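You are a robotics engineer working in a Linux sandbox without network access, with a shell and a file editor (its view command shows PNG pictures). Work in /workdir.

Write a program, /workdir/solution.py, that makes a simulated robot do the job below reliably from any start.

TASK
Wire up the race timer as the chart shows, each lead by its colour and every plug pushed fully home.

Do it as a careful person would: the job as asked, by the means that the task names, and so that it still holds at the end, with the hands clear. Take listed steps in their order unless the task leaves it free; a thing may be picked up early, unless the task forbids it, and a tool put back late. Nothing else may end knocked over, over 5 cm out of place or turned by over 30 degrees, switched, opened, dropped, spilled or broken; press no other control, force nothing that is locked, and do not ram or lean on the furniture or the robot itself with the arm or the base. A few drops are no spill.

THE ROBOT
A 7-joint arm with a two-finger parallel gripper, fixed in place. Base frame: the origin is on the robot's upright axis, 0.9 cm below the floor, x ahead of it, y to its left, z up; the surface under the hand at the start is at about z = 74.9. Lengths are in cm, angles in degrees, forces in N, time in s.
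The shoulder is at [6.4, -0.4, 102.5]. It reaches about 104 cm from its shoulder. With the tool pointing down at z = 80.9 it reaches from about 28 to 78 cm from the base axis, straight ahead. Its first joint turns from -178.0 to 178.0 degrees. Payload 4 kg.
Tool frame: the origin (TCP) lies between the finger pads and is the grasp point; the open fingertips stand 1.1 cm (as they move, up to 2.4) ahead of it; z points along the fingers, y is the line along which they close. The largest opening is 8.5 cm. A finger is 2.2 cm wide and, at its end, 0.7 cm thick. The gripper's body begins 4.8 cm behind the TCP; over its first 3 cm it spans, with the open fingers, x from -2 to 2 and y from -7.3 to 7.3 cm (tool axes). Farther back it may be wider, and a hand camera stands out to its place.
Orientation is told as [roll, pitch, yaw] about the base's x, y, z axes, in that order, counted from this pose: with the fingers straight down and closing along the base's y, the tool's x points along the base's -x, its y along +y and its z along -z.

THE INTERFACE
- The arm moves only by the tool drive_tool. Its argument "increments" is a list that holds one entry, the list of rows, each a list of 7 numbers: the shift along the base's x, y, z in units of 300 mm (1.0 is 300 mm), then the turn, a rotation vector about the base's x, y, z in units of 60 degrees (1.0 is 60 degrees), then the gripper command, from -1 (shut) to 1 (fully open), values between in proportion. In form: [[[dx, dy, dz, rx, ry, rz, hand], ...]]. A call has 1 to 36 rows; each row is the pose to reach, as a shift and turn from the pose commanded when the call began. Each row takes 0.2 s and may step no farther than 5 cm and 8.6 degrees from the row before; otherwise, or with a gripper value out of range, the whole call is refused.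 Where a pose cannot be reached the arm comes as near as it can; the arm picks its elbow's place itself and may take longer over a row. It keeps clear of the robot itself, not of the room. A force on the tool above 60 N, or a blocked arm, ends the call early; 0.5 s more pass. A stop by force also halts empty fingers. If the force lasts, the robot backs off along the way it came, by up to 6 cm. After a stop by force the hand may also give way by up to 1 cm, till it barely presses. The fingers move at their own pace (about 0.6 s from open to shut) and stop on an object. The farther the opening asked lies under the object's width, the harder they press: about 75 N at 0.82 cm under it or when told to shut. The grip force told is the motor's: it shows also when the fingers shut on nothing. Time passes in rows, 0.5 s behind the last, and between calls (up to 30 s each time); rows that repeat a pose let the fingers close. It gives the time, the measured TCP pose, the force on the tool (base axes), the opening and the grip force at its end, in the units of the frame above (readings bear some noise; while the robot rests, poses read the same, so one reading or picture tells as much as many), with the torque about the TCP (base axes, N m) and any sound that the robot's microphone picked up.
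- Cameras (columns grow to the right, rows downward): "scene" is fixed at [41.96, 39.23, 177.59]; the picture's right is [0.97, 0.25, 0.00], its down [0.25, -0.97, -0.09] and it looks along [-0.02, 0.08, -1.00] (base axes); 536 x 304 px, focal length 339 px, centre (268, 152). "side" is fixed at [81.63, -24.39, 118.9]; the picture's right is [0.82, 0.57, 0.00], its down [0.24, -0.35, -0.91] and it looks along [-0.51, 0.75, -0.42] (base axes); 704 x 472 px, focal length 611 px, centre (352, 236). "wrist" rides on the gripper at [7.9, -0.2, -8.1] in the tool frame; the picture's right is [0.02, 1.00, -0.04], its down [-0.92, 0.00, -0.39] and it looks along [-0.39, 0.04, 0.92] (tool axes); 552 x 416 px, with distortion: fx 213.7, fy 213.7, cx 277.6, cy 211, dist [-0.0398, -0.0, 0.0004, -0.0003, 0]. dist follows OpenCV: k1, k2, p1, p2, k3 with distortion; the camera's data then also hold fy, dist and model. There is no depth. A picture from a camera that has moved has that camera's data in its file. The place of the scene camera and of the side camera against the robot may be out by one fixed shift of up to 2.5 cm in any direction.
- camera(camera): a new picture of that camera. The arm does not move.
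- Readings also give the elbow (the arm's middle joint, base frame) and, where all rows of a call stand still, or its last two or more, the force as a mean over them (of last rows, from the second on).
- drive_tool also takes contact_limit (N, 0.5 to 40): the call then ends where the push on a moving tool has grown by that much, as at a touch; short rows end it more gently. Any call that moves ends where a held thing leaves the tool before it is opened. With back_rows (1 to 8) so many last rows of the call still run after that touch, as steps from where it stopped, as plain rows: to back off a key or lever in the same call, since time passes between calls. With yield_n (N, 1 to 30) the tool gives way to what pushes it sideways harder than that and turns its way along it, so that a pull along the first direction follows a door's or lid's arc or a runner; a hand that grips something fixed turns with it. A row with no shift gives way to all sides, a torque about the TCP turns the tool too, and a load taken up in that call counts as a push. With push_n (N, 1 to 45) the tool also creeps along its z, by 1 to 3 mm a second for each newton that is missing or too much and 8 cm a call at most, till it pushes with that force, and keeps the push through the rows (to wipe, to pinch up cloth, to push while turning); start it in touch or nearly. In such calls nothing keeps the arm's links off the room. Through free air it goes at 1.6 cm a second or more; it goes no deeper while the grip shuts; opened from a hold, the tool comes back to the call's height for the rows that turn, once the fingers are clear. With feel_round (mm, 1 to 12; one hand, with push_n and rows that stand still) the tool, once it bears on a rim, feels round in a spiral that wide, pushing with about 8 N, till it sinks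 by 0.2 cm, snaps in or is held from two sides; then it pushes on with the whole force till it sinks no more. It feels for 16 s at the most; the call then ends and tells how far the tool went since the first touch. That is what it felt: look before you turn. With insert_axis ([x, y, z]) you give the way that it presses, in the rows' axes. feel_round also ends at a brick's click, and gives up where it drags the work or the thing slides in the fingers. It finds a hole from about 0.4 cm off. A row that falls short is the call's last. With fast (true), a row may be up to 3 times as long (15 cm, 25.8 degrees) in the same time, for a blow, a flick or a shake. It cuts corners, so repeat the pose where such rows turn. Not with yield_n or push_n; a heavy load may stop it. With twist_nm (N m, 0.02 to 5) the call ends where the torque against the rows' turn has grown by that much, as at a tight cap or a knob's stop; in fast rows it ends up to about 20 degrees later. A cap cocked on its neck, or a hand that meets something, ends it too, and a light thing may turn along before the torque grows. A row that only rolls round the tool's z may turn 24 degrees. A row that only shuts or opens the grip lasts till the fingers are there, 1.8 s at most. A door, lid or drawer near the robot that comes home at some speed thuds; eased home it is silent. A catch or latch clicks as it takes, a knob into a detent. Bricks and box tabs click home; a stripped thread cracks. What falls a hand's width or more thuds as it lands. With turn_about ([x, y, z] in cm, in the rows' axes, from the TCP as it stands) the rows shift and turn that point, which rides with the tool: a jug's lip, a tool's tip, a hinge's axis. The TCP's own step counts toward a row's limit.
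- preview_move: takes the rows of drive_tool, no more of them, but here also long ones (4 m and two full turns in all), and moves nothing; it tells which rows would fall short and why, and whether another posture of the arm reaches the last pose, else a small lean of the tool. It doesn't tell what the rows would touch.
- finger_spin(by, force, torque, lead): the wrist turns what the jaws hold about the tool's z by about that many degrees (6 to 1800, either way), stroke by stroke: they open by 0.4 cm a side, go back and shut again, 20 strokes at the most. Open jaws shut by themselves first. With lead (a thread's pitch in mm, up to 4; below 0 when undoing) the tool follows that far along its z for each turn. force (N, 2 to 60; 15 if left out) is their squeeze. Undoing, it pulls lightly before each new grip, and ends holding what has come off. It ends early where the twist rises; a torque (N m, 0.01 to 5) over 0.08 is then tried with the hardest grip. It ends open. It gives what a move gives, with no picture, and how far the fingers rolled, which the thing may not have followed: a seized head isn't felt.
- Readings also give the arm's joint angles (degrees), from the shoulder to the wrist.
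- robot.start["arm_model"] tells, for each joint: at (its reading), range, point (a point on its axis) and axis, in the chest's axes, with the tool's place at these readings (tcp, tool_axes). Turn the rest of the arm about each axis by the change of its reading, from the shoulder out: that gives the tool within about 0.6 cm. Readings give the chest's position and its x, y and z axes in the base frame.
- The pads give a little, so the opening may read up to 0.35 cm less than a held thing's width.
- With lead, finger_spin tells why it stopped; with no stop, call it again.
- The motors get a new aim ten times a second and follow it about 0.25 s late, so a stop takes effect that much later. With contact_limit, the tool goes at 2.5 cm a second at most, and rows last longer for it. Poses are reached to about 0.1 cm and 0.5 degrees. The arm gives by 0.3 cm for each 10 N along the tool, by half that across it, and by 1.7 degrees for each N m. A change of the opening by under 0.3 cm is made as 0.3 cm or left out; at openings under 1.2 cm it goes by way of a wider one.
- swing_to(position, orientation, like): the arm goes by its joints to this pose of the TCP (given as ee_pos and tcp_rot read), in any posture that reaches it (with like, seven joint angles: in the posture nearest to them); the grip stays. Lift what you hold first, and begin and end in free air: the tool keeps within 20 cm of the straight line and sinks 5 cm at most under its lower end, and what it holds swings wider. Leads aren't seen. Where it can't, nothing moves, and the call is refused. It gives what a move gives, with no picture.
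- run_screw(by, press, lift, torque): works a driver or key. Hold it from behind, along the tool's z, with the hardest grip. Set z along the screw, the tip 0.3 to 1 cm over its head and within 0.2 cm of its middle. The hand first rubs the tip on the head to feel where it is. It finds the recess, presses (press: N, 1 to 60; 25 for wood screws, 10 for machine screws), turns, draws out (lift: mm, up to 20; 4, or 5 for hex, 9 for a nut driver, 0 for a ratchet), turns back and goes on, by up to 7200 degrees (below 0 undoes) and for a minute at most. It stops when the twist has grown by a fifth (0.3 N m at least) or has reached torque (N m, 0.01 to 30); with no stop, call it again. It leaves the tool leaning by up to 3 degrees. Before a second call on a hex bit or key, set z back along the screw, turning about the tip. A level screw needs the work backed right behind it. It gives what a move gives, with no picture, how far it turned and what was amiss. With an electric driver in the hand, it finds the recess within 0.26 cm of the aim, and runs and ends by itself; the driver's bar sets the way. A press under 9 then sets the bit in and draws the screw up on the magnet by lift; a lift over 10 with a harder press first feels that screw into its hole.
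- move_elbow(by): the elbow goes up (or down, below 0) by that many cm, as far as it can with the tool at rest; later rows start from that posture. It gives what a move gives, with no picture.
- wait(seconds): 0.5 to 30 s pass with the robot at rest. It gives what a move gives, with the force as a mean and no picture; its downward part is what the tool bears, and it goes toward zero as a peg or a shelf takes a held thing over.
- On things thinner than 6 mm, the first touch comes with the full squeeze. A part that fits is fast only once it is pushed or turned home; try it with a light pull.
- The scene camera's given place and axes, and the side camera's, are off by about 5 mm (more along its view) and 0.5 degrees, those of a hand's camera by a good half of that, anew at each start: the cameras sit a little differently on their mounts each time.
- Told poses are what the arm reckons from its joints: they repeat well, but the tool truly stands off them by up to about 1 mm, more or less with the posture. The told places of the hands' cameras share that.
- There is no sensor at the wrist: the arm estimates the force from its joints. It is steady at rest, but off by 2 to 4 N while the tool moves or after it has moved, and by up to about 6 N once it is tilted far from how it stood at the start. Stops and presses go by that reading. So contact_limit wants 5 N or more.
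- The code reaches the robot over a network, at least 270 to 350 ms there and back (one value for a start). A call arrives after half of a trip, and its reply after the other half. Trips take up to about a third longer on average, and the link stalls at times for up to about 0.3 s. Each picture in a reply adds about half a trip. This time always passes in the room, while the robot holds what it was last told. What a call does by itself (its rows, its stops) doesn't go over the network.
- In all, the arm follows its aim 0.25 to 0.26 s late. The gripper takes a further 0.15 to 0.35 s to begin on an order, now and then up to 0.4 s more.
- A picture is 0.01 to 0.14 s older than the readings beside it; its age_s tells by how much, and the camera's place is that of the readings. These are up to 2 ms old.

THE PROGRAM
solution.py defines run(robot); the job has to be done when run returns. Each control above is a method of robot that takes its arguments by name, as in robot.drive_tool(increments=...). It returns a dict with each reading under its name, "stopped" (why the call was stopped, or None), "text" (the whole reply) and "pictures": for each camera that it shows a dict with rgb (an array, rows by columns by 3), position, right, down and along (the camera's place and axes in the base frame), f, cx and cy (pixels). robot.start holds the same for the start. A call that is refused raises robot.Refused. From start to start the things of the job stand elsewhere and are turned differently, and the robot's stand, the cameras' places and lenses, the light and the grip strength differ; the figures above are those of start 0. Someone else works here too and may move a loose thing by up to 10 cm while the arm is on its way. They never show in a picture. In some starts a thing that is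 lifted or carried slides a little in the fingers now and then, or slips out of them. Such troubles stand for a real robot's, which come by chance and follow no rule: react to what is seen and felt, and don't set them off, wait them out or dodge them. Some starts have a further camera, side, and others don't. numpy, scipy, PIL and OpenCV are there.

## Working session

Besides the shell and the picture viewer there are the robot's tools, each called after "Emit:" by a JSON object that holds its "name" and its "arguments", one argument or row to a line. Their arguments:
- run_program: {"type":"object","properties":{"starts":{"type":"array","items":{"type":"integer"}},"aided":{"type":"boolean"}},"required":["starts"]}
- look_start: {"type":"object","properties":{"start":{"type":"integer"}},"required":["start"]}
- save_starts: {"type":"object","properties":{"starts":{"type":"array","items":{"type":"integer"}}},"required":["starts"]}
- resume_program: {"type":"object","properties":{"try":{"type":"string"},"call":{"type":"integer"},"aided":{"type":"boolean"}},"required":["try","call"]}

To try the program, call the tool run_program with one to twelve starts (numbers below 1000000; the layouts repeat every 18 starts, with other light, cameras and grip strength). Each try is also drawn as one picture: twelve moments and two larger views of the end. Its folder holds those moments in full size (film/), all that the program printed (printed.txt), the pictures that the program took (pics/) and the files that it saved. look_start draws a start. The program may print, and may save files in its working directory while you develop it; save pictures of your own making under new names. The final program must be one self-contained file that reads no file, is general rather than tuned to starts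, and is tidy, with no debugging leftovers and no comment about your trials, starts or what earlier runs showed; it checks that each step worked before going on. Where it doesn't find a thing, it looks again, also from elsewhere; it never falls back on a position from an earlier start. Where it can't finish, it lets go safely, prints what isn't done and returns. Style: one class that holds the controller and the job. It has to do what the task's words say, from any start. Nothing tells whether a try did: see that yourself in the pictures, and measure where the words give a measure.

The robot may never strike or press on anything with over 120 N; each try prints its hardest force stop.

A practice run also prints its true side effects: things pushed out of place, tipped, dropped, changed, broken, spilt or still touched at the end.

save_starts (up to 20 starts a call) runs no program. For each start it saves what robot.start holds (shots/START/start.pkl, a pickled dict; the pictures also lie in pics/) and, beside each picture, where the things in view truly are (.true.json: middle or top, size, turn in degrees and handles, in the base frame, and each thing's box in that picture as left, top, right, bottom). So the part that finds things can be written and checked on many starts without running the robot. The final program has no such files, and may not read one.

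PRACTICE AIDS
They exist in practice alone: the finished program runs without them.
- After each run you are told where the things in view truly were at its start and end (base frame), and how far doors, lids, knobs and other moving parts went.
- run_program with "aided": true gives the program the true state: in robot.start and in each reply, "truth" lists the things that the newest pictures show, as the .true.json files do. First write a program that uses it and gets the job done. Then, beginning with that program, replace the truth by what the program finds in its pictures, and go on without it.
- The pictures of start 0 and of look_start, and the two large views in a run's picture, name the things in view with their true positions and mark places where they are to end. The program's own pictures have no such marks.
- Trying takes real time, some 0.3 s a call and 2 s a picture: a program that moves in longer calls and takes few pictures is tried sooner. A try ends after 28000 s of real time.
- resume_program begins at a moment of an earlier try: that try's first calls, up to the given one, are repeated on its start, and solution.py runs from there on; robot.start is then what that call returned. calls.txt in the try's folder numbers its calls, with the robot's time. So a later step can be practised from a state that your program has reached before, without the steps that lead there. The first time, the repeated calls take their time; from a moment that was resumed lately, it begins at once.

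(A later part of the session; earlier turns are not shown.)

```bash
cd /workdir && cat > sh.sh <<'EOF'
#!/bin/bash
# compact log: sh.sh dir [extra grep -v]
grep -v "swing\|photo" $1/dev.txt | sed -E "s/ q \[[^]]*\]//; s/'stopped': //; s/drive t //; s/stopped in row ([0-9]+): the force on the tool changed by as much as was asked/touch@\1/; s/true body bottom - ring/true/; s/'contact_limit'/cl/; s/'the tool went since the first touch'/went/; s/stopped in row [0-9]+: //; s/  +/ /g" | cut -c1-${2:-220}
EOF
chmod +x sh.sh; ./sh.sh runs/009_start5 | tail -n +231 | grep -v "^ #[0-9]* [0-9.]* \[[^]]*\] F \[[^]]*\] g [0-9.]* *$" | grep -v "HELD\|ROUTE\|TAKE True\|NOTE hover"
```

```text
 #397 905.5 [54.06, -6.59, 81.43] F [1.9, -4.4, -1.8] g 1.48 {cl: 8} {'touch@15'}
NOTE down GOAL tool-home [ 0.07 -0. 1.12] true [ 0.11 -0.05 1.29] 0
 #399 909.7 [54.01, -6.65, 80.32] F [-1.5, -6.3, 15.9] g 1.48 {cl: 35} {'heard': 'snap'}
NOTE push GOAL tool-home [ 0.02 -0.06 0.01] true [ 0.01 -0.05 0.19] 0
NOTE free GOAL tool-home [-2.35 -1.61 0.09] true [ 0.01 -0.05 0.19] 1
GOAL True t 913.5
LOCATE 3 
 red [ 7.14 -4.48 -3.46] az121 tilt90 flat=1 flaw 0.18 err [ 0.02 0.04 -0.08] truetilt 88
INSPECT red [ 7.09 -4.38 -3.46] az122 tilt90 flat=1 flaw 0.15 err [-0.08 0.09 -0.08] truetilt 88
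PLAN C socket C cost 7.4/13.0 slant 65 hold [-0.06 0. 2.31] open 2.1 toolz [-0.22 0.36 -0.91] head -61
 #423 963.5 [44.94, 23.86, 76.83] F [-2.1, -2.1, 1.7] g 2.12 {cl: 8} 
 #435 986.6 [39.76, 16.05, 81.95] F [-0.7, -4.0, 1.9] g 1.48 {cl: 8} {'touch@15'}
NOTE down C tool-home [ 0.02 -0.11 1.07] true [ 0.01 -0.02 1.29] 2
 #437 990.5 [39.79, 16.04, 81.82] F [-1.0, -4.4, 0.4] g 1.48 {cl: 35} {'touch@13'}
NOTE push C tool-home [ 0.05 -0.12 0.94] true [ 0.01 -0.02 1.19] 1
NOTE free C tool-home [-2.46 1.23 2.23] true [ 0.11 -0.02 1.19] 1
C False t 994.1
LOCATE 3 
 red [ 0.05 -10.43 2.67] az-70 tilt2 flat=0 flaw 0.14 err [-0.08 0.07 -0.03] truetilt 1
INSPECT red [ 0.04 -10.41 2.66] az-51 tilt1 flat=0 flaw 0.18 err [-0.09 0.09 -0.04] truetilt 1
PLAN C socket C cost 2.8/9.3 slant 40 hold [-0. -0. 1.5] open 2.8 toolz [-0.55 -0.32 -0.77] head -71
 #466 1064.0 [41.99, 16.17, 81.95] F [-0.9, -0.3, 1.6] g 2.84 {cl: 8} 
 #475 1078.7 [40.76, 15.75, 82.49] F [0.3, -3.0, -3.7] g 1.52 {cl: 8} {'touch@13'}
NOTE down C tool-home [-0.06 -0.05 1.5 ] true [ 0.11 -0.12 1.69] 0
 #477 1083.3 [40.73, 15.75, 81.15] F [-7.3, -3.5, 21.1] g 1.52 {cl: 35} 
NOTE push C tool-home [-0.09 -0.05 0.16] true [ 0.11 -0.12 0.29] 1
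NOTE free C tool-home [-1.59 1.16 1.55] true [ 0.11 -0.12 0.19] 0
C False t 1087.6
LOCATE 3 
 red [ 0.06 -10.51 1.77] az-96 tilt1 flat=0 flaw 0.18 err [-0.03 0.11 0.07] truetilt 0
INSPECT red [ 0.02 -10.42 1.88] az116 tilt2 flat=0 flaw 0.27 err [-0.16 0.2 0.18] truetilt 0
PLAN C socket C cost 4.0/9.3 slant 40 hold [ 0. -0. 1.5] open 2.8 toolz [ 0.19 -0.58 -0.79] head -66
 #500 1141.8 [40.85, 15.78, 81.19] F [-0.4, -2.2, 1.7] g 2.84 {cl: 8} 
 #503 1145.7 [40.85, 15.84, 84.31] F [1.3, -1.7, -0.5] g 1.48 {'heard': 'pop'}
 #509 1153.5 [40.74, 15.7, 83.93] F [-1.3, -2.7, 0.0] g 1.52 {cl: 8} {'touch@7'}
NOTE down C tool-home [-0.03 -0.03 2.94] true [ 0.11 -0.02 2.99] 2
 #511 1160.4 [40.7, 15.7, 81.1] F [-0.6, -4.0, 1.9] g 1.52 {'push_n': 25, 'feel_round': 5} {'it sank and bears again, or is held from two sides', went: [0.01, -0.04, -2.8], 'heard': 'snap'}
NOTE feel C tool-home [-0.07 -0.03 0.11] true [ 0.11 -0.12 0.09] 1
 #513 1162.9 [40.7, 15.7, 81.1] F [-0.8, -4.1, 3.0] g 1.52 {cl: 15} {'touch@6'}
NOTE push C tool-home [-0.07 -0.03 0.11] true [ 0.11 -0.12 0.09] 1
NOTE free C tool-home [-1.62 1.05 2.44] true [ 0.11 -0.12 0.09] 1
C True t 1166.5
LOCATE 3 
 green [19.93 1.27 -3.46] az-130 tilt90 flat=1 flaw 0.16 err [-0.09 -0.02 -0.08] truetilt 90 
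 green [19.16 30.43 -3.41] az-178 tilt83 flat=0 flaw 0.16 err [-0.13 0.08 -0.16] truetilt 90
INSPECT green [19.15 30.45 -3.46] az-177 tilt90 flat=1 flaw 0.13 err [-0.13 0.07 -0.08] truetilt 90
PLAN START socket None cost 0.2/13.5 slant 90 hold [0. 0. 1.83] open 2.8 toolz [-0. -0. -1.] head nan
 #536 1216.2 [34.34, 59.8, 76.52] F [-0.1, -1.8, 1.9] g 2.84 {cl: 8} 
 #542 1225.6 [33.15, 51.32, 76.64] F [-1.0, -4.3, 1.0] g 1.48 {cl: 8} 
LOCATE 3 
 green [20.23 0.55 -3.46] az-146 tilt90 flat=1 flaw 0.16 err [-0.11 0.03 -0.08] truetilt 90 
 green [13.61 24.13 -3.46] az-166 tilt90 flat=1 flaw 0.22 err [-0.11 -0.03 -0.08] truetilt 90
INSPECT green [13.63 24.14 -3.46] az-165 tilt90 flat=1 flaw 0.16 err [-0.09 -0.02 -0.08] truetilt 90
PLAN START socket START cost 0.5/20.2 slant 72 hold [0.19 0. 2.1 ] open 2.8 toolz [-0.3 -0.08 -0.95] head 140
 #558 1267.4 [33.64, 51.87, 76.78] F [-0.6, -0.1, 2.7] g 2.84 {cl: 8} 
 #568 1288.5 [17.72, 53.01, 82.16] F [-4.7, -2.7, 2.7] g 1.48 {cl: 8} {'touch@12'}
NOTE down START tool-home [0.01 0. 1.85] true [0.13 0. 1.99] 0
 #570 1293.6 [17.8, 52.99, 80.81] F [-1.9, -10.6, 24.4] g 1.48 {cl: 35} 
NOTE push START tool-home [ 0.09 -0.02 0.5 ] true [0.13 0. 0.59] 1
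NOTE free START tool-home [ 2.87 -0.25 0.05] true [0.13 0. 0.39] 1
START False t 1297.7
LOCATE 5 
 green [16.22 19.88 -3.46] az-71 tilt90 flat=1 flaw 0.17 err [-0.06 -0.01 -0.08] truetilt 90
INSPECT green [16.23 19.9 -3.46] az-71 tilt90 flat=1 flaw 0.14 err [-0.07 0.01 -0.08] truetilt 90
PLAN START socket START cost 0.7/17.3 slant 72 hold [0.19 0. 2.1 ] open 2.8 toolz [ 0.1 -0.29 -0.95] head 140
 #592 1355.8 [37.47, 49.74, 76.76] F [0.1, -2.0, 3.2] g 2.84 {cl: 8} 
 #603 1372.5 [18.11, 53.84, 84.51] F [-2.3, -1.9, 1.9] g 1.48 {cl: 8} {'touch@4'}
NOTE down START tool-home [0.4 0.83 4.2 ] true [ 0.13 -0.1 0.39] 1
 #605 1382.7 [18.03, 54.56, 83.22] F [-3.8, -1.9, 2.7] g 1.48 {'push_n': 25, 'feel_round': 5} {'it sank and bears again, or is held from two sides', went: [-0.16, 0.63, -0.59]}
NOTE feel START tool-home [0.32 1.55 2.91] true [0.13 0. 0.39] 1
 #607 1387.3 [18.22, 54.51, 83.19] F [-4.7, -2.8, 2.5] g 1.48 {cl: 35} {'touch@16'}
NOTE push START tool-home [0.51 1.5 2.88] true [0.13 0. 0.39] 0
NOTE free START tool-home [3.33 1.07 3.61] true [ 0.13 -0.1 0.39] 1
START False t 1390.7
LOCATE 5 
 green [ 2.84 41.67 -3.03] az-160 tilt83 flat=0 flaw 0.23 err [-0.08 0.21 0.03] truetilt 90
INSPECT green [ 2.67 41.58 -3.05] az-153 tilt91 flat=0 flaw 0.23 err [-0.07 -0.03 0.15] truetilt 90
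PLAN START socket None cost 11.4/36.6 slant 90 hold [0.01 0. 2.07] open 2.8 toolz [ 0.13 -0.29 -0.95] head nan
 #636 1465.7 [13.89, 60.0, 77.03] F [-0.1, -3.1, 1.5] g 2.84 {cl: 8} 
 #642 1476.4 [19.25, 62.87, 76.99] F [-1.6, -3.6, 5.4] g 1.52 {cl: 8} 
LOCATE 8 
 green [ 8.99 19.87 -3.46] az-97 tilt90 flat=1 flaw 0.32 err [-0.09 -0.01 -0.08] truetilt 89
INSPECT green [ 9.01 19.88 -3.46] az-97 tilt90 flat=1 flaw 0.29 err [-0.08 0.01 -0.08] truetilt 89
PLAN START socket START cost 8.4/14.8 slant 50 hold [ 0.53 -0. 2.14] open 2.1 toolz [-0.07 -0.64 -0.77] head 15
 #672 1553.9 [31.49, 46.19, 76.77] F [-2.3, -3.4, 3.2] g 2.16 {cl: 8} 
 #684 1576.6 [14.55, 52.51, 85.21] F [1.7, -2.8, 2.1] g 1.48 {cl: 8} {'touch@4'}
NOTE down START tool-home [0.16 0.82 4.4 ] true [ 0.13 -0.1 0.39] 1
 #686 1591.3 [14.58, 52.82, 84.46] F [1.2, -5.1, 3.9] g 1.48 {'push_n': 25, 'feel_round': 5} {'it sank and bears again, or is held from two sides', went: [0.01, 0.28, -0.65], 'heard': 'snap'}
NOTE feel START tool-home [0.19 1.13 3.65] true [0.13 0. 0.19] 1
 #688 1594.3 [14.6, 52.86, 84.43] F [2.5, -4.9, 3.1] g 1.48 {cl: 15} {'touch@8'}
NOTE push START tool-home [0.21 1.17 3.62] true [0.13 0. 0.19] 1
NOTE free START tool-home [-1.53 -0.53 5.23] true [0.13 0. 0.19] 1
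START True t 1599.1
DONE {'SUPPLY': 'yellow', 'A': 'yellow', 'D': 'blue', 'GOAL': 'red', 'C': 'red', 'START': 'green'}
robot wall 1889 cpu 168
```

```bash
cd /workdir && ./sh.sh runs/009_start10 | grep -v "^ #[0-9]* [0-9.]* \[[^]]*\] F \[[^]]*\] g [0-9.]* *\({cl: 8} *\)\?$" | grep -v "HELD\|ROUTE (\|TAKE True\|NOTE hover"
```

```text
ORDER {'yellow': ('A', 'SUPPLY'), 'blue': ('D', 'DISPLAY'), 'red': ('GOAL', 'C'), 'green': ('B', 'START')}
LOCATE 3 
 yellow [11.68 7.92 -3.25] az155 tilt90 flat=1 flaw 0.18 err [-0.03 -0.05 0.01] truetilt 90 
 yellow [13.5 18.26 -3.25] az165 tilt90 flat=1 flaw 0.22 err [ 0.06 -0.02 0.01] truetilt 90
INSPECT yellow [11.69 7.93 -3.25] az154 tilt90 flat=1 flaw 0.14 err [-0.02 -0.05 0.01] truetilt 90
PLAN A socket A cost 1.0/7.3 slant 78 hold [0.12 0. 2.07] open 2.8 toolz [-0.19 0.09 -0.98] head -32
 #46 117.4 [38.57, 14.19, 79.75] F [-0.2, 0.0, -1.2] g 1.4 {cl: 8} {'touch@9'}
NOTE down A tool-home [-0.01 0.09 0.51] true [ 0.03 -0.05 0.67] 0
 #48 122.7 [38.41, 14.3, 78.94] F [-1.9, -0.7, 2.1] g 1.4 {'push_n': 25, 'feel_round': 5} {'it sank and bears again, or is held from two sides', went: [-0.16, 0.19, -0.87], 'heard': 'snap'}
NOTE feel A tool-home [-0.17 0.2 -0.3 ] true [-0.17 0.05 0.07] 4
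 #50 124.8 [38.4, 14.31, 78.93] F [-3.7, 0.1, 15.1] g 1.4 {cl: 15} 
NOTE push A tool-home [-0.18 0.21 -0.31] true [-0.17 0.15 0.07] 5
NOTE free A tool-home [-2.66 1.86 -0.52] true [-0.17 0.05 0.07] 4
A True t 128.5
LOCATE 3 
 yellow [ 8.54 20.31 -2.33] az-53 tilt54 flat=0 flaw 0.24 err [ 0.07 0.01 -0. ] truetilt 48
INSPECT yellow [ 8.58 20.26 -2.28] az-53 tilt50 flat=0 flaw 0.19 err [ 0.1 -0.04 0.05] truetilt 48
PLAN SUPPLY socket SUPPLY cost 6.9/16.1 slant 58 hold [-0. 0. 1.5] open 2.8 toolz [-0.27 -0.05 -0.96] head -13
 #74 184.6 [50.6, 18.04, 80.38] F [-0.1, -1.5, 0.0] g 2.83 {'stops so far': '1, the hardest at 69 N'}
 #75 187.1 [49.71, 17.84, 77.35] F [-0.3, -1.2, 2.1] g 2.83 {cl: 8} {'touch@8', 'stops so far': '1, the hardest at 69 N'}
 #76 188.7 [49.73, 17.86, 77.36] F [0.4, -0.5, 0.7] g 1.43 {'stops so far': '1, the hardest at 69 N'}
 #78 190.8 [49.79, 17.85, 80.43] F [0.0, 1.5, -0.9] g 1.43 {'stops so far': '1, the hardest at 69 N'}
 #84 203.7 [39.67, 23.33, 81.72] F [1.1, -6.1, 2.0] g 1.43 {'stops so far': '1, the hardest at 69 N'}
 #86 206.3 [39.66, 23.15, 80.95] F [-0.5, -1.7, 1.5] g 1.43 {cl: 8} {'touch@6', 'stops so far': '1, the hardest at 69 N'}
NOTE down SUPPLY tool-home [ 0.13 -0.62 1.22] true [ 0.95 -0.92 0.97] 2
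 #88 224.2 [40.14, 23.39, 80.88] F [-3.4, -2.6, 8.4] g 1.43 {'push_n': 25, 'feel_round': 5} {went: [0.49, 0.25, 0.01], 'stops so far': '1, the hardest at 69 N'}
NOTE feel SUPPLY tool-home [ 0.61 -0.38 1.15] true [ 1.35 -0.62 0.87] 2
 #90 228.0 [40.13, 23.3, 80.81] F [-0.7, -3.7, 0.9] g 1.43 {cl: 35} {'touch@12', 'stops so far': '1, the hardest at 69 N'}
NOTE push SUPPLY tool-home [ 0.6 -0.47 1.08] true [ 1.45 -0.72 0.87] 4
 #92 234.3 [40.1, 23.4, 80.8] F [-1.7, -1.6, 0.7] g 2.83 {'stops so far': '1, the hardest at 69 N'}
 #93 235.7 [37.65, 24.0, 82.32] F [0.6, -2.9, 1.0] g 2.83 {'stops so far': '1, the hardest at 69 N'}
NOTE free SUPPLY tool-home [-1.88 0.23 2.59] true [-0.75 -0.52 2.67] 53
SUPPLY False t 235.7
LOCATE 4 
 yellow [-1.15 30.35 -2.01] az-177 tilt96 flat=0 flaw 0.33 err [-1.23 0.11 0.66] truetilt 64
INSPECT None
LOCATE 3 
 yellow [ 0.15 30.25 -2.52] az-9 tilt70 flat=0 flaw 0.12 err [ 0.16 -0.06 0.13] truetilt 64
INSPECT yellow [ 0.13 30.28 -2.51] az-5 tilt63 flat=0 flaw 0.18 err [ 0.13 -0.02 0.13] truetilt 64
PLAN SUPPLY None
LOCATE 3 
 yellow [ 0.12 30.21 -2.3 ] az-7 tilt68 flat=0 flaw 0.18 err [ 0.13 -0.09 0.34] truetilt 64
INSPECT None
LOCATE 3 
 blue [ 16.78 -24.56 -3.25] az-161 tilt90 flat=1 flaw 0.15 err [-0.04 -0.03 0.01] truetilt 90 
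 blue [ 15.95 -12.24 -3.25] az-165 tilt90 flat=1 flaw 0.16 err [-0.01 -0.07 0.01] truetilt 89
INSPECT blue [ 16. -12.22 -3.25] az-165 tilt90 flat=1 flaw 0.15 err [ 0.05 -0.05 0.01] truetilt 89
PLAN D socket D cost 0.9/7.3 slant 78 hold [0.12 0. 2.07] open 2.8 toolz [-0.2 -0.06 -0.98] head 50
 #146 377.2 [56.11, -14.75, 80.06] F [-0.5, 0.6, -0.2] g 2.83 {'stops so far': '1, the hardest at 69 N'}
 #147 379.6 [55.31, -14.92, 76.11] F [-0.3, 0.6, -0.8] g 2.83 {cl: 8} {'stops so far': '1, the hardest at 69 N'}
 #148 381.0 [55.31, -14.92, 76.13] F [-0.4, 0.8, -0.8] g 1.4 {'stops so far': '1, the hardest at 69 N'}
 #150 383.2 [55.3, -14.89, 79.17] F [-2.2, 0.9, -1.1] g 1.4 {'stops so far': '1, the hardest at 69 N'}
 #155 395.4 [37.56, -18.57, 81.59] F [-2.3, -0.1, 1.4] g 1.4 {'stops so far': '1, the hardest at 69 N'}
 #157 399.0 [37.48, -18.55, 79.47] F [-1.3, 0.6, 1.0] g 1.4 {cl: 8} {'touch@11', 'stops so far': '1, the hardest at 69 N'}
NOTE down D tool-home [-0.03 0.03 0.23] true [0.01 0.06 0.49] 0
 #159 401.9 [37.46, -18.56, 79.05] F [-3.1, -1.0, 13.6] g 1.4 {cl: 35} {'heard': 'snap', 'stops so far': '1, the hardest at 69 N'}
NOTE push D tool-home [-0.05 0.02 -0.19] true [-0.09 0.06 0.09] 1
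 #161 404.3 [37.45, -18.56, 79.05] F [-2.0, 0.7, 2.0] g 2.83 {'stops so far': '1, the hardest at 69 N'}
 #162 405.7 [35.46, -20.74, 79.07] F [-1.7, -0.6, 1.5] g 2.83 {'stops so far': '1, the hardest at 69 N'}
NOTE free D tool-home [-2.05 -2.16 -0.17] true [0.01 0.06 0.09] 1
D True t 405.7
LOCATE 3 
 blue [ 9.53 -20. -1.95] az63 tilt46 flat=0 flaw 0.19 err [-0.02 -0.1 0.02] truetilt 44
INSPECT blue [ 9.5 -19.98 -1.93] az61 tilt43 flat=0 flaw 0.16 err [-0.05 -0.09 0.03] truetilt 44
PLAN DISPLAY socket DISPLAY cost 0.6/9.3 slant 65 hold [ 0. -0. 1.5] open 2.8 toolz [-0.39 -0.19 -0.9 ] head 7
 #181 460.4 [50.35, -21.53, 80.44] F [-1.1, -1.2, -0.1] g 2.83 {'stops so far': '1, the hardest at 69 N'}
 #182 463.0 [48.7, -22.19, 76.78] F [-1.2, -0.1, -1.4] g 2.83 {cl: 8} {'stops so far': '1, the hardest at 69 N'}
 #183 464.6 [48.73, -22.17, 76.81] F [-1.1, -0.2, -1.3] g 1.4 {'stops so far': '1, the hardest at 69 N'}
 #185 466.8 [48.76, -22.18, 79.78] F [-2.1, -0.3, -0.6] g 1.4 {'stops so far': '1, the hardest at 69 N'}
 #192 482.4 [37.15, -27.38, 81.96] F [0.8, 4.0, 2.6] g 1.4 {'stops so far': '1, the hardest at 69 N'}
 #194 485.5 [37.15, -27.27, 80.63] F [-0.3, 4.1, 1.8] g 1.4 {cl: 8} {'touch@9', 'stops so far': '1, the hardest at 69 N'}
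NOTE down DISPLAY tool-home [0.09 0.37 1.07] true [0.09 0.43 1.39] 2
 #196 497.3 [36.97, -27.35, 79.69] F [0.2, 2.5, 2.4] g 1.4 {'push_n': 25, 'feel_round': 5} {'it sank and bears again, or is held from two sides', went: [-0.19, -0.01, -0.9], 'stops so far': '1, the hardest at 69 N'}
NOTE feel DISPLAY tool-home [-0.09 0.29 0.13] true [-0.01 0.13 0.49] 4
 #198 500.0 [36.94, -27.34, 79.67] F [-4.1, 2.7, 24.4] g 1.4 {cl: 35} {'stops so far': '1, the hardest at 69 N'}
NOTE push DISPLAY tool-home [-0.12 0.3 0.11] true [-0.01 0.13 0.49] 4
 #200 502.3 [37.15, -26.95, 79.81] F [0.5, 6.4, 4.9] g 2.73 {'stops so far': '1, the hardest at 69 N'}
 #201 503.9 [35.79, -26.79, 79.9] F [30.2, 0.6, -0.7] g 2.73 {'stops so far': '1, the hardest at 69 N'}
NOTE free DISPLAY tool-home [-1.27 0.85 0.34] true [-0.11 0.03 0.49] 4
DISPLAY False t 503.9
LOCATE 3 
 blue [ 6.66 -17.51 -3. ] az149 tilt89 flat=0 flaw 0.15 err [ 0. -0.01 0.06] truetilt 90
INSPECT blue [ 6.63 -17.49 -2.97] az150 tilt89 flat=0 flaw 0.12 err [-0.03 0.01 0.08] truetilt 90
PLAN DISPLAY socket DISPLAY cost 5.7/11.3 slant 78 hold [ 0.13 -0. 2.15] open 2.1 toolz [-0.28 -0.1 -0.95] head 2
 #221 552.3 [47.02, -19.2, 80.23] F [-1.0, -1.8, -0.4] g 2.08 {'stops so far': '3, the hardest at 72 N'}
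 #222 554.7 [45.9, -19.57, 76.45] F [-2.0, 0.9, -0.9] g 2.08 {cl: 8} {'stops so far': '3, the hardest at 72 N'}
 #223 556.2 [45.94, -19.54, 76.57] F [-1.5, 1.0, 1.7] g 1.59 {'stops so far': '3, the hardest at 72 N'}
 #225 558.3 [45.93, -19.55, 79.47] F [-0.7, 0.3, -0.2] g 1.59 {'stops so far': '3, the hardest at 72 N'}
 #230 571.1 [42.86, -26.66, 82.15] F [-1.2, 0.1, 1.8] g 2.83 {'stops so far': '3, the hardest at 72 N'}
 #231 572.6 [40.66, -27.44, 84.01] F [-1.0, -0.3, 0.4] g 2.83 {'stops so far': '3, the hardest at 72 N'}
LOCATE 6 
 blue [ 4.77 -18.35 -2.62] az-150 tilt68 flat=0 flaw 0.32 err [-0.02 -0.02 0.14] truetilt 66
INSPECT blue [ 4.72 -18.39 -2.68] az-149 tilt67 flat=0 flaw 0.28 err [-0.06 -0.06 0.08] truetilt 66
PLAN DISPLAY None
LOCATE 3 
 blue [ 4.66 -18.38 -2.55] az-149 tilt70 flat=0 flaw 0.32 err [-0.13 -0.06 0.22] truetilt 66
INSPECT blue [ 4.77 -18.35 -2.68] az-149 tilt66 flat=0 flaw 0.25 err [-0.01 -0.02 0.07] truetilt 66
PLAN DISPLAY None
LOCATE 3 
 red [18.27 -5.18 -3.25] az138 tilt90 flat=1 flaw 0.13 err [0.17 0.15 0.01] truetilt 90 
 red [ 18.16 -36.36 -3.25] az145 tilt90 flat=1 flaw 0.19 err [ 0.15 -0.19 0.01] truetilt 90
INSPECT red [ 17.97 -36.19 -3.25] az145 tilt90 flat=1 flaw 0.16 err [-0.03 -0.01 0.01] truetilt 90
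PLAN GOAL socket GOAL cost 0.9/6.7 slant 78 hold [0.12 0. 2.07] open 2.8 toolz [-0.17 0.12 -0.98] head -2
 #279 697.9 [56.82, -39.73, 80.09] F [-0.8, 1.1, -1.3] g 2.83 {'stops so far': '3, the hardest at 72 N'}
 #280 700.4 [56.12, -39.2, 76.1] F [-1.6, 1.2, -0.8] g 2.83 {cl: 8} {'stops so far': '3, the hardest at 72 N'}
 #281 702.0 [56.14, -39.25, 76.14] F [-1.5, 0.9, -0.6] g 1.4 {'stops so far': '3, the hardest at 72 N'}
 #283 704.1 [56.13, -39.23, 79.14] F [-1.9, -0.3, -0.6] g 1.4 {'stops so far': '3, the hardest at 72 N'}
 #291 722.4 [35.89, -37.36, 83.15] F [-1.4, -0.1, 1.2] g 1.4 {'stops so far': '3, the hardest at 72 N'}
 #293 726.7 [35.93, -37.35, 80.02] F [-0.8, 0.7, 2.4] g 1.4 {cl: 8} {'touch@15', 'stops so far': '3, the hardest at 72 N'}
NOTE down GOAL tool-home [0.02 0.01 0.78] true [0.04 0.02 1.14] 1
 #295 730.4 [35.88, -37.31, 79.25] F [-3.6, 1.8, 18.4] g 1.4 {cl: 35} {'stops so far': '3, the hardest at 72 N'}
NOTE push GOAL tool-home [-0.03 0.05 0.01] true [-0.06 0.02 0.34] 0
 #297 733.0 [35.87, -37.31, 79.24] F [-0.6, 0.0, 3.0] g 2.83 {'stops so far': '3, the hardest at 72 N'}
 #298 734.5 [33.01, -37.11, 78.94] F [0.0, -1.3, 3.2] g 2.83 {'stops so far': '3, the hardest at 72 N'}
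NOTE free GOAL tool-home [-2.9 0.25 -0.3 ] true [-0.06 0.02 0.34] 0
GOAL False t 734.5
LOCATE 10
LOCATE 10
LOCATE 10
LOCATE 10
LOCATE 3 
 green [24.61 1.9 -3.03] az-152 tilt85 flat=0 flaw 0.19 err [-0.06 -0.02 0.14] truetilt 90 
 green [10.58 23.26 -3.25] az-142 tilt90 flat=1 flaw 0.20 err [-0.02 -0.1 0.01] truetilt 90
INSPECT green [24.69 1.86 -3.25] az-155 tilt90 flat=1 flaw 0.13 err [-0.01 -0.02 0.01] truetilt 90
PLAN B socket None cost 0.2/12.2 slant 90 hold [0. 0. 1.87] open 2.8 toolz [-0. -0. -1.] head nan
 #426 1082.3 [64.37, -1.33, 79.93] F [-0.9, 0.7, -1.0] g 2.83 {'stops so far': '3, the hardest at 72 N'}
 #427 1085.0 [64.34, -1.36, 75.96] F [-1.0, -0.6, 0.6] g 2.83 {cl: 8} {'stops so far': '3, the hardest at 72 N'}
 #428 1086.4 [64.34, -1.36, 76.0] F [-1.2, -0.8, 0.8] g 1.4 {'stops so far': '3, the hardest at 72 N'}
 #430 1088.5 [64.34, -1.32, 79.05] F [-0.7, -0.9, -0.7] g 1.4 {'stops so far': '3, the hardest at 72 N'}
 #433 1093.2 [61.64, 1.97, 76.08] F [-1.8, -0.6, 0.6] g 1.4 {cl: 8} {'stops so far': '3, the hardest at 72 N'}
 #434 1094.7 [61.65, 1.97, 76.11] F [-1.8, -0.4, 0.4] g 2.83 {'stops so far': '3, the hardest at 72 N'}
 #435 1096.3 [61.6, 1.95, 79.08] F [-2.4, -1.8, -0.4] g 2.83 {'stops so far': '3, the hardest at 72 N'}
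LOCATE 3 
 green [21.89 5.12 -3.25] az-154 tilt90 flat=1 flaw 0.16 err [-0.05 -0.05 0.01] truetilt 90 
 green [10.48 23.53 -3.25] az-129 tilt90 flat=1 flaw 0.19 err [0.06 0. 0.01] truetilt 90
INSPECT green [21.9 5.07 -3.25] az-158 tilt90 flat=1 flaw 0.15 err [-0.07 -0.03 0.01] truetilt 90
PLAN B socket B cost 2.6/11.3 slant 65 hold [0.32 0. 2.18] open 2.8 toolz [-0.39 -0.16 -0.91] head 71
 #449 1139.3 [63.94, 2.76, 79.86] F [-1.5, -0.9, -1.4] g 2.83 {'stops so far': '3, the hardest at 72 N'}
 #450 1141.7 [62.29, 2.21, 76.28] F [-1.0, -0.5, -0.4] g 2.83 {cl: 8} {'stops so far': '3, the hardest at 72 N'}
 #451 1143.2 [62.28, 2.21, 76.23] F [-0.9, -0.9, -0.5] g 1.4 {'stops so far': '3, the hardest at 72 N'}
 #453 1145.2 [62.3, 2.25, 79.22] F [-1.1, -1.2, -1.6] g 1.4 {'stops so far': '3, the hardest at 72 N'}
 #460 1161.4 [39.25, 5.82, 83.44] F [-2.3, -1.3, 0.9] g 1.4 {'stops so far': '3, the hardest at 72 N'}
 #462 1166.0 [39.19, 5.78, 80.08] F [-1.9, -0.4, 1.3] g 1.4 {cl: 8} {'touch@16', 'stops so far': '3, the hardest at 72 N'}
NOTE down B tool-home [-0.05 -0.04 0.52] true [-0.03 0.02 0.94] 0
 #464 1169.2 [39.2, 5.76, 79.19] F [-2.2, -3.0, 10.3] g 1.4 {cl: 35} {'heard': 'snap', 'stops so far': '3, the hardest at 72 N'}
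NOTE push B tool-home [-0.04 -0.06 -0.37] true [-0.03 0.02 0.04] 0
 #466 1171.4 [39.2, 5.76, 79.19] F [-2.0, -0.4, 1.2] g 2.83 {'stops so far': '3, the hardest at 72 N'}
 #467 1172.8 [38.18, 3.26, 80.04] F [-1.6, 0.9, -0.2] g 2.83 {'stops so far': '3, the hardest at 72 N'}
NOTE free B tool-home [-1.06 -2.56 0.48] true [-0.03 0.02 0.04] 0
B True t 1172.8
LOCATE 3 
 green [ 8.12 25.24 -3.25] az-51 tilt90 flat=1 flaw 0.18 err [0.06 0.07 0.01] truetilt 90
INSPECT green [ 8.13 25.21 -3.25] az-51 tilt90 flat=1 flaw 0.14 err [0.06 0.04 0.01] truetilt 90
PLAN START socket START cost 3.2/13.1 slant 78 hold [ 0.12 -0. 2.07] open 2.8 toolz [ 0.13 -0.16 -0.98] head -4
 #486 1219.6 [48.16, 23.7, 80.08] F [-0.9, -0.6, 0.0] g 2.83 {'stops so far': '3, the hardest at 72 N'}
 #487 1222.0 [48.7, 22.98, 76.13] F [-1.0, -1.4, 1.4] g 2.83 {cl: 8} {'stops so far': '3, the hardest at 72 N'}
 #488 1223.6 [48.7, 23.0, 76.18] F [-1.1, -1.5, 1.6] g 1.49 {'stops so far': '3, the hardest at 72 N'}
 #490 1225.7 [48.71, 22.98, 79.2] F [-0.5, -0.8, -0.1] g 1.49 {'stops so far': '3, the hardest at 72 N'}
 #497 1242.1 [39.15, 33.56, 83.11] F [-1.7, 0.2, 2.4] g 1.49 {'stops so far': '3, the hardest at 72 N'}
 #499 1246.6 [39.19, 33.68, 80.07] F [-2.1, -0.1, 2.3] g 1.49 {cl: 8} {'touch@16', 'stops so far': '3, the hardest at 72 N'}
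NOTE down START tool-home [0.02 0.04 0.83] true [-0.01 -0.01 1.04] 1
 #501 1250.3 [39.14, 33.71, 79.11] F [-4.5, -0.7, 17.6] g 1.49 {cl: 35} {'heard': 'snap', 'stops so far': '3, the hardest at 72 N'}
NOTE push START tool-home [-0.03 0.07 -0.13] true [-0.11 -0.01 0.14] 1
 #503 1253.0 [39.14, 33.69, 79.1] F [-1.5, -1.4, 3.5] g 2.75 {'stops so far': '3, the hardest at 72 N'}
 #504 1254.4 [36.34, 33.79, 78.97] F [-0.3, -3.0, 1.6] g 2.75 {'stops so far': '3, the hardest at 72 N'}
NOTE free START tool-home [-2.83 0.15 -0.27] true [-0.11 0.09 0.14] 1
START True t 1254.4
DONE {'A': 'yellow', 'D': 'blue', 'B': 'green', 'START': 'green'}
robot wall 1437 cpu 122
```

```bash
cd /workdir && cat > sh.sh <<'EOF'
#!/bin/bash
grep -v "photo" $1/dev.txt | sed -E "s/,? ?'stops so far': '[^']*'//; s/\{\}//" | grep -v "swing.*dq [0-9]* *$" | sed -E "s/ q \[[^]]*\]//; s/'stopped': //; s/drive t //; s/stopped in row ([0-9]+): the force on the tool changed by as much as was asked/touch@\1/; s/true body bottom - ring/true/; s/'contact_limit'/cl/; s/'the tool went since the first touch'/went/; s/stopped in row [0-9]+: //; s/  +/ /g" | cut -c1-${2:-220}
EOF
cat > brief.sh <<'EOF'
./sh.sh $1 $2 | grep -v "^ #[0-9]* [0-9.]* \[[^]]*\] F \[[^]]*\] g [0-9.]* *\({cl: [0-9]*} *\)\?$" | grep -v "HELD\|ROUTE (\|TAKE True\|NOTE hover"
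EOF
chmod +x *.sh; for k in 10 14; do echo == $k; grep -B2 -A1 "swing.*stopped\|REFUSED" runs/009_start$k/dev.txt | sed -E "s/,? ?'stops so far': '[^']*'//" | cut -c1-260; done
```

```text
== 10
  #55 swing t 131.0 [36.87, 22.86, 87.09] F [-2.2, -0.9, 1.2] g 2.83 q [82, 55, 0, 118, -114, -77, -12] dq 0  
  #56 swing t 134.6 [35.94, 56.53, 79.63] F [-0.2, 0.1, 1.1] g 2.83 q [73, 48, 0, 105, -67, -25, -43] dq 1  
  #57 swing t 136.9 [34.89, 57.99, 80.37] F [-3.6, -5.2, 2.0] g 2.89 q [64, 46, -3, 104, -46, -9, -59] dq 36  {'stopped': 'the force on the tool passed its limit at 69 N (the readings are from after the stop)'}
  #58 swing t 139.9 [36.12, 49.15, 80.83] F [-0.7, -1.9, 0.8] g 2.83 q [53, 43, -1, 93, -13, 32, -76] dq 1  {}
--
NOTE free DISPLAY tool-home [-1.27  0.85  0.34] true body bottom - ring [-0.11  0.03  0.49] 4
DISPLAY False t 503.9
  #203 swing t 506.3 [35.44, -26.78, 82.58] F [3.3, 6.0, 2.6] g 2.83 q [-83, 49, 0, 140, 77, -60, 26] dq 13  {'stopped': 'the force on the tool passed its limit at 72 N (the readings are from after the stop)'}
  #204 swing t 508.4 [36.49, -24.71, 91.07] F [2.5, 11.4, -8.8] g 2.43 q [-82, 31, -1, 142, 86, -57, 27] dq 8  {'stopped': 'the arm was blocked'}
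  #205 swing t 513.1 [45.06, -22.39, 92.7] F [-6.4, 9.3, -11.6] g 2.75 q [-31, 12, -1, 132, 55, 0, -15] dq 7  {}
== 14
NOTE free SUPPLY tool-home [-2.15 -1.23  1.18] true body bottom - ring [-0.2   0.05  0.08] 4
SUPPLY True t 217.7
  #97 swing t 220.0 [32.7, 36.74, 84.37] F [10.3, -0.3, -19.8] g 2.67 q [69, 47, -24, 133, -75, -72, -4] dq 21  {'stopped': 'the arm was blocked', 'stops so far': 1}
  #98 swing t 221.8 [32.74, 36.65, 84.75] F [6.2, -2.3, -13.1] g 2.67 q [65, 41, -24, 133, -75, -62, -2] dq 14  {'stopped': 'the arm was blocked', 'stops so far': 2}
  #99 swing t 223.8 [32.96, 37.87, 82.01] F [7.7, -9.0, 4.5] g 2.72 q [64, 41, -20, 129, -77, -51, -8] dq 44  {'stopped': 'the arm was blocked', 'stops so far': 3}
  #100 swing t 225.7 [34.73, 38.64, 82.36] F [5.8, -13.3, 2.1] g 2.76 q [61, 38, -16, 123, -86, -41, -10] dq 31  {'stopped': 'the arm was blocked (hand on something outside)', 'stops so far': 4}
  #101 photo 34
--
START False t 360.4
  #165 swing t 362.4 [31.48, 50.84, 90.17] F [2.3, 2.3, -1.1] g 2.76 q [76, 60, -30, 99, -83, -98, 17] dq 0  {'stops so far': 4}
  #166 swing t 365.8 [27.62, 72.18, 88.56] F [-2.9, -6.8, 1.9] g 2.84 q [74, 56, -22, 91, -57, -55, -20] dq 5  {'stopped': 'the force on the tool passed its limit at 60 N (the readings are from after the stop)'}
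  #167 swing t 367.5 [27.6, 72.41, 88.5] F [0.3, -6.4, 1.3] g 2.88 q [72, 55, -20, 94, -49, -51, -29] dq 48  {'stopped': 'the force on the tool passed its limit at 69 N (the readings are from after the stop)'}
  #168 swing t 369.4 [27.26, 72.57, 89.01] F [-2.0, -7.4, 2.9] g 2.88 q [71, 52, -19, 94, -51, -41, -38] dq 26  {'stopped': 'the arm was blocked (hand on something outside)'}
  #169 swing t 371.2 [27.08, 72.63, 88.98] F [-1.8, -7.9, 2.2] g 2.88 q [69, 50, -18, 96, -43, -35, -45] dq 36  {'stopped': 'the force on the tool passed its limit at 72 N (the readings are from after the stop)'}
  #170 photo 54
--
  #209 swing t 460.8 [32.44, 48.14, 117.94] F [1.2, -1.2, -1.6] g 2.76 q [77, 32, -25, 110, -75, -99, 8] dq 0  {}
  #210 swing t 464.4 [28.3, 72.32, 123.11] F [5.3, -44.0, -3.9] g 3.0 q [74, 31, -18, 90, -52, -48, -14] dq 3  {}
  #211 swing t 465.8 [28.01, 72.26, 123.05] F [-3.4, -9.7, -1.6] g 2.88 q [74, 30, -18, 90, -54, -46, -12] dq 47  {'stopped': 'the force on the tool passed its limit at 73 N (the readings are from after the stop)'}
  #212 swing t 467.9 [27.97, 72.16, 124.14] F [-1.0, -7.0, 3.0] g 2.88 q [73, 24, -11, 88, -60, -26, -17] dq 26  {'stopped': 'the arm was blocked (hand on something outside)'}
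  #213 swing t 470.0 [28.27, 72.33, 122.08] F [-6.2, -14.0, -4.1] g 3.04 q [70, 24, -8, 88, -47, -11, -28] dq 36  {'stopped': 'the force on the tool passed its limit at 66 N (the readings are from after the stop)'}
  #214 photo 68
--
  #319 drive t 714.2 [44.04, -12.19, 83.64] F [0.7, 3.2, -0.1] g 2.84 q [-63, 53, 0, 130, 96, -65, 3]   {}
  #320 drive t 715.8 [42.1, -14.15, 84.77] F [-0.1, 7.9, -0.8] g 2.8 q [-66, 50, 2, 129, 101, -66, 0]   {}
  #321 swing t 717.8 [40.68, -12.27, 92.07] F [-2.9, 12.4, -11.8] g 2.8 q [-64, 34, 1, 131, 110, -66, -1] dq 9  {'stopped': 'the arm was blocked (hand on something outside)'}
  #322 swing t 721.8 [51.83, -4.17, 90.45] F [-17.2, 3.5, -11.5] g 2.8 q [-9, 17, 0, 131, 76, -6, -52] dq 1  {}
```

```bash
cd /workdir && ./brief.sh runs/009_start14 150 | grep -v "^ #\|NOTE free"
```

```text
ORDER {'yellow': ('A', 'SUPPLY'), 'green': ('START', 'B'), 'blue': ('D', 'DISPLAY'), 'red': ('GOAL', 'C')}
LOCATE 3 
 yellow [14.86 3.44 -3.47] az-145 tilt90 flat=1 flaw 0.14 err [ 0.01 0.02 -0.02] truetilt 90 
 yellow [ 9.13 15.89 -3.47] az-173 tilt90 flat=1 flaw 0.18 err [-0. 0.06 -0.02] truetilt 90
INSPECT yellow [14.82 3.46 -3.47] az-146 tilt90 flat=1 flaw 0.10 err [-0.03 0.04 -0.02] truetilt 90
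PLAN A socket A cost 0.5/6.5 slant 72 hold [ 0.19 -0. 2.09] open 2.8 toolz [-0.26 -0.17 -0.95] head -45
NOTE down A tool-home [-0.01 -0.02 0.23] true [-0.02 -0.1 0.38] 0
NOTE push A tool-home [-0.03 -0.02 -0.19] true [-0.02 -0.1 -0.02] 0
A True t 123.5
LOCATE 5 
 yellow [ 6.96 19.24 -2.09] az-106 tilt42 flat=0 flaw 0.29 err [-0.02 0.05 0.12] truetilt 40
INSPECT yellow [ 7.02 19.26 -2.25] az-104 tilt40 flat=0 flaw 0.24 err [ 0.04 0.08 -0.04] truetilt 40
PLAN SUPPLY socket SUPPLY cost 2.3/8.8 slant 65 hold [-0.26 0. 1.85] open 2.8 toolz [-0.62 0.34 -0.71] head 9
NOTE down SUPPLY tool-home [ 0.1 -0.1 0.72] true [ 0. -0.15 0.78] 1
NOTE feel SUPPLY tool-home [-0.02 -0.16 -0.09] true [-0.1 -0.05 0.08] 3
NOTE push SUPPLY tool-home [-0.04 -0.17 -0.1 ] true [-0.1 -0.05 0.08] 3
SUPPLY True t 217.7
LOCATE 3 
 green [20.98 -3.99 -3.43] az-163 tilt58 flat=0 flaw 0.24 err [ 0.41 -0.35 -0.54] truetilt 90 
 green [24.84 22.4 -3.35] az-158 tilt74 flat=0 flaw 0.25 err [ 0.13 0.08 -0.2 ] truetilt 87
INSPECT green [24.78 22.42 -3.47] az-158 tilt90 flat=1 flaw 0.12 err [ 0.03 0.09 -0.02] truetilt 87
PLAN START socket None cost 0.2/14.0 slant 100 hold [-0.09 0. 2. ] open 2.8 toolz [ 0.16 0.06 -0.98] head nan
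LOCATE 5 
 green [20.65 -3.82 -3.39] az-180 tilt82 flat=0 flaw 0.14 err [-0.13 0.06 -0.09] truetilt 90 
 green [14.53 21.06 -3.47] az-153 tilt90 flat=1 flaw 0.16 err [ 0.01 0.07 -0.02] truetilt 90
INSPECT green [14.56 21.06 -3.47] az-152 tilt90 flat=1 flaw 0.15 err [ 0.05 0.06 -0.02] truetilt 90
PLAN START socket START cost 0.4/6.7 slant 72 hold [0.19 0. 2.09] open 2.8 toolz [-0.27 -0.15 -0.95] head 0
NOTE down START tool-home [-0.01 0.01 1.58] true [ 0.06 -0.04 1.72] 0
NOTE push START tool-home [-0.06 0.01 0.23] true [-0.04 -0.04 0.32] 0
START False t 360.4
LOCATE 5 
 green [17.23 4.98 -3.47] az-72 tilt90 flat=1 flaw 0.15 err [ 0.02 0. -0.02] truetilt 90
INSPECT green [17.26 4.97 -3.47] az-71 tilt90 flat=1 flaw 0.14 err [ 0.06 0. -0.02] truetilt 90
PLAN START socket START cost 0.8/7.9 slant 72 hold [ 0.19 -0. 2.09] open 2.8 toolz [ 0.1 -0.29 -0.95] head 10
NOTE down START tool-home [0.96 0.06 4.23] true [-0.04 -0.04 0.32] 1
NOTE feel START tool-home [ 1.37 -0. 2.64] true [-0.04 -0.04 0.02] 0
NOTE push START tool-home [1.42 0.05 2.62] true [-0.04 -0.04 0.02] 0
START True t 457.7
LOCATE 3 
 green [ 8.45 39.51 -3.27] az-23 tilt74 flat=0 flaw 0.15 err [-0.06 0.35 -0.41] truetilt 90
INSPECT green [ 8.56 39.4 -3.2 ] az-35 tilt89 flat=0 flaw 0.11 err [ 0. 0.04 -0.07] truetilt 90
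PLAN B socket None cost 4.5/16.1 slant -90 hold [-0.49 -0. 2.13] open 2.8 toolz [ 0.14 0.24 -0.96] head nan
LOCATE 3 
 green [ 9.69 39.87 -3.34] az-29 tilt87 flat=0 flaw 0.13 err [ 0.05 0.07 -0.13] truetilt 90
INSPECT green [ 9.64 39.83 -3.24] az-30 tilt88 flat=0 flaw 0.13 err [-0. 0.01 -0.02] truetilt 90
PLAN B socket B cost 3.6/13.0 slant 65 hold [0.2 0. 1.96] open 2.8 toolz [ 0.33 -0.21 -0.92] head 84
TAKE False
LOCATE 3 
 blue [ 15.69 -24.95 -3.47] az141 tilt90 flat=1 flaw 0.16 err [ 0.02 0.02 -0.02] truetilt 88 
 blue [ 13.83 -17.59 -3.47] az173 tilt90 flat=1 flaw 0.18 err [ 0. 0.01 -0.02] truetilt 90
INSPECT blue [ 13.82 -17.62 -3.47] az173 tilt90 flat=1 flaw 0.15 err [-0.01 -0.02 -0.02] truetilt 90
PLAN D socket D cost 0.8/7.1 slant 78 hold [ 0.11 -0. 2.02] open 2.8 toolz [-0.21 0.02 -0.98] head 46
NOTE down D tool-home [-0.01 0.02 0.41] true [0.01 0.02 0.62] 0
NOTE push D tool-home [-0.06 -0.01 -0.06] true [-0.09 0.02 0.12] 0
D True t 641.2
LOCATE 3 
 blue [ 10.68 -20.42 -1.72] az53 tilt32 flat=0 flaw 0.17 err [-0.01 0.02 -0.01] truetilt 33
INSPECT blue [ 10.67 -20.42 -1.71] az53 tilt32 flat=0 flaw 0.14 err [-0.03 0.02 -0.01] truetilt 33
PLAN DISPLAY socket DISPLAY cost 0.7/10.9 slant 65 hold [ 0. -0. 1.5] open 2.8 toolz [-0.36 -0.4 -0.84] head 31
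LOCATE 3 
 blue [ 7.2 -16.55 -2.9 ] az162 tilt104 flat=0 flaw 0.13 err [ 0.04 0.03 -0.08] truetilt 106
INSPECT blue [ 7.14 -16.58 -2.83] az162 tilt105 flat=0 flaw 0.12 err [-0.01 0.01 -0. ] truetilt 106
PLAN DISPLAY socket DISPLAY cost 3.9/11.1 slant 78 hold [ 0.29 -0. 2.04] open 2.8 toolz [-0.51 -0.12 -0.85] head 26
LOCATE 3 
 blue [ 7.22 -19.06 -3.47] az156 tilt90 flat=1 flaw 0.18 err [ 0. -0.04 -0.12] truetilt 90
INSPECT blue [ 7.18 -19.06 -3.47] az156 tilt90 flat=1 flaw 0.15 err [-0.04 -0.03 -0.12] truetilt 90
PLAN DISPLAY socket DISPLAY cost 1.9/8.1 slant 72 hold [0.19 0. 2.09] open 2.1 toolz [-0.28 0.13 -0.95] head 31
LOCATE 3 
 blue [ 7.21 -19.12 -3.43] az155 tilt86 flat=0 flaw 0.22 err [ 0. 0.01 -0.1 ] truetilt 90
INSPECT blue [ 7.17 -19.07 -3.47] az154 tilt90 flat=1 flaw 0.15 err [-0.04 0.06 -0.12] truetilt 90
PLAN DISPLAY socket DISPLAY cost 1.3/7.5 slant 72 hold [ 0.19 -0. 2.09] open 2.8 toolz [-0.28 0.13 -0.95] head 31
LOCATE 3 
 red [11.09 -2.39 -3.47] az179 tilt90 flat=1 flaw 0.14 err [ 0.03 0.08 -0.02] truetilt 90 
 red [ 11.12 -31.46 -3.47] az-180 tilt90 flat=1 flaw 0.15 err [-0.04 0.04 -0.02] truetilt 90
INSPECT red [ 11.11 -31.45 -3.47] az180 tilt90 flat=1 flaw 0.14 err [-0.04 0.05 -0.02] truetilt 90
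PLAN GOAL socket GOAL cost 0.5/6.2 slant 72 hold [ 0.19 -0. 2.09] open 2.8 toolz [-0.31 0. -0.95] head 13
NOTE down GOAL tool-home [-0.03 -0.03 1.46] true [-0.07 -0.05 1.62] 0
NOTE push GOAL tool-home [-0.09 -0.04 0.06] true [-0.07 -0.05 0.32] 1
GOAL False t 987.5
LOCATE 5 
 red [ 9.81 -3.94 -3.46] az111 tilt103 flat=0 flaw 0.18 err [ 0.08 -0.03 0.23] truetilt 90
INSPECT red [ 9.78 -3.9 -3.47] az110 tilt90 flat=1 flaw 0.15 err [ 0.06 0.04 -0.02] truetilt 90
PLAN GOAL socket GOAL cost 1.2/6.7 slant 78 hold [0.11 0. 2.02] open 2.8 toolz [-0.07 0.2 -0.98] head 8
NOTE down GOAL tool-home [0.82 0.12 4.16] true [-0.07 -0.05 0.32] 1
NOTE feel GOAL tool-home [1.65 0.48 2.65] true [-0.07 0.05 0.22] 1
NOTE push GOAL tool-home [1.62 0.5 2.55] true [-0.07 0.05 0.22] 1
GOAL False t 1094.7
LOCATE 5 
 red [ 4.23 -43.08 -1.48] az90 tilt107 flat=0 flaw 0.19 err [-0.03 0.05 -0.1 ] truetilt 114
INSPECT red [ 4.24 -43.03 -1.44] az89 tilt111 flat=0 flaw 0.14 err [-0.02 0.07 0. ] truetilt 114
PLAN GOAL socket GOAL cost 1.4/8.1 slant 78 hold [-0. 0. 1.5] open 2.8 toolz [-0.26 0.54 -0.8 ] head 8
NOTE down GOAL tool-home [0.88 0.02 4.13] true [-0.07 -0.05 0.22] 1
NOTE feel GOAL tool-home [1.95 0.52 2.77] true [-0.07 0.05 0.22] 1
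NOTE push GOAL tool-home [1.91 0.47 2.75] true [-0.07 0.05 0.22] 1
GOAL False t 1216.1
LOCATE 5 
 red [ 8.17 -41.53 -3.39] az110 tilt84 flat=0 flaw 0.19 err [ 0.04 -0.03 -0.06] truetilt 90
INSPECT red [ 8.2 -41.53 -3.47] az109 tilt90 flat=1 flaw 0.13 err [ 0.08 -0.01 -0.02] truetilt 90
PLAN GOAL socket GOAL cost 1.0/6.7 slant 78 hold [ 0.11 -0. 2.02] open 2.8 toolz [-0.07 0.2 -0.98] head 8
NOTE down GOAL tool-home [0.88 0.08 4.06] true [-0.07 -0.05 0.22] 1
NOTE feel GOAL tool-home [1.07 0.1 2.84] true [-0.07 -0.05 0.12] 1
NOTE push GOAL tool-home [1.07 0.11 2.82] true [-0.07 -0.05 0.12] 1
GOAL True t 1314.1
LOCATE 3 
 red [ 8.64 -39.27 -3.47] az118 tilt90 flat=1 flaw 0.18 err [-0.06 -0.01 -0.02] truetilt 90
INSPECT red [ 8.64 -39.27 -3.47] az118 tilt90 flat=1 flaw 0.13 err [-0.06 -0.01 -0.02] truetilt 90
PLAN C socket C cost 0.9/7.6 slant 78 hold [0.11 0. 2.02] open 2.8 toolz [-0.1 0.18 -0.98] head -54
NOTE down C tool-home [-0.01 0. 0.99] true [0.01 0.01 1.22] 1
NOTE push C tool-home [-0.06 0.03 -0.19] true [-0.09 0.01 0.02] 0
C True t 1386.1
DONE {'A': 'yellow', 'SUPPLY': 'yellow', 'START': 'green', 'D': 'blue', 'GOAL': 'red', 'C': 'red'}
robot wall 1865 cpu 169
```

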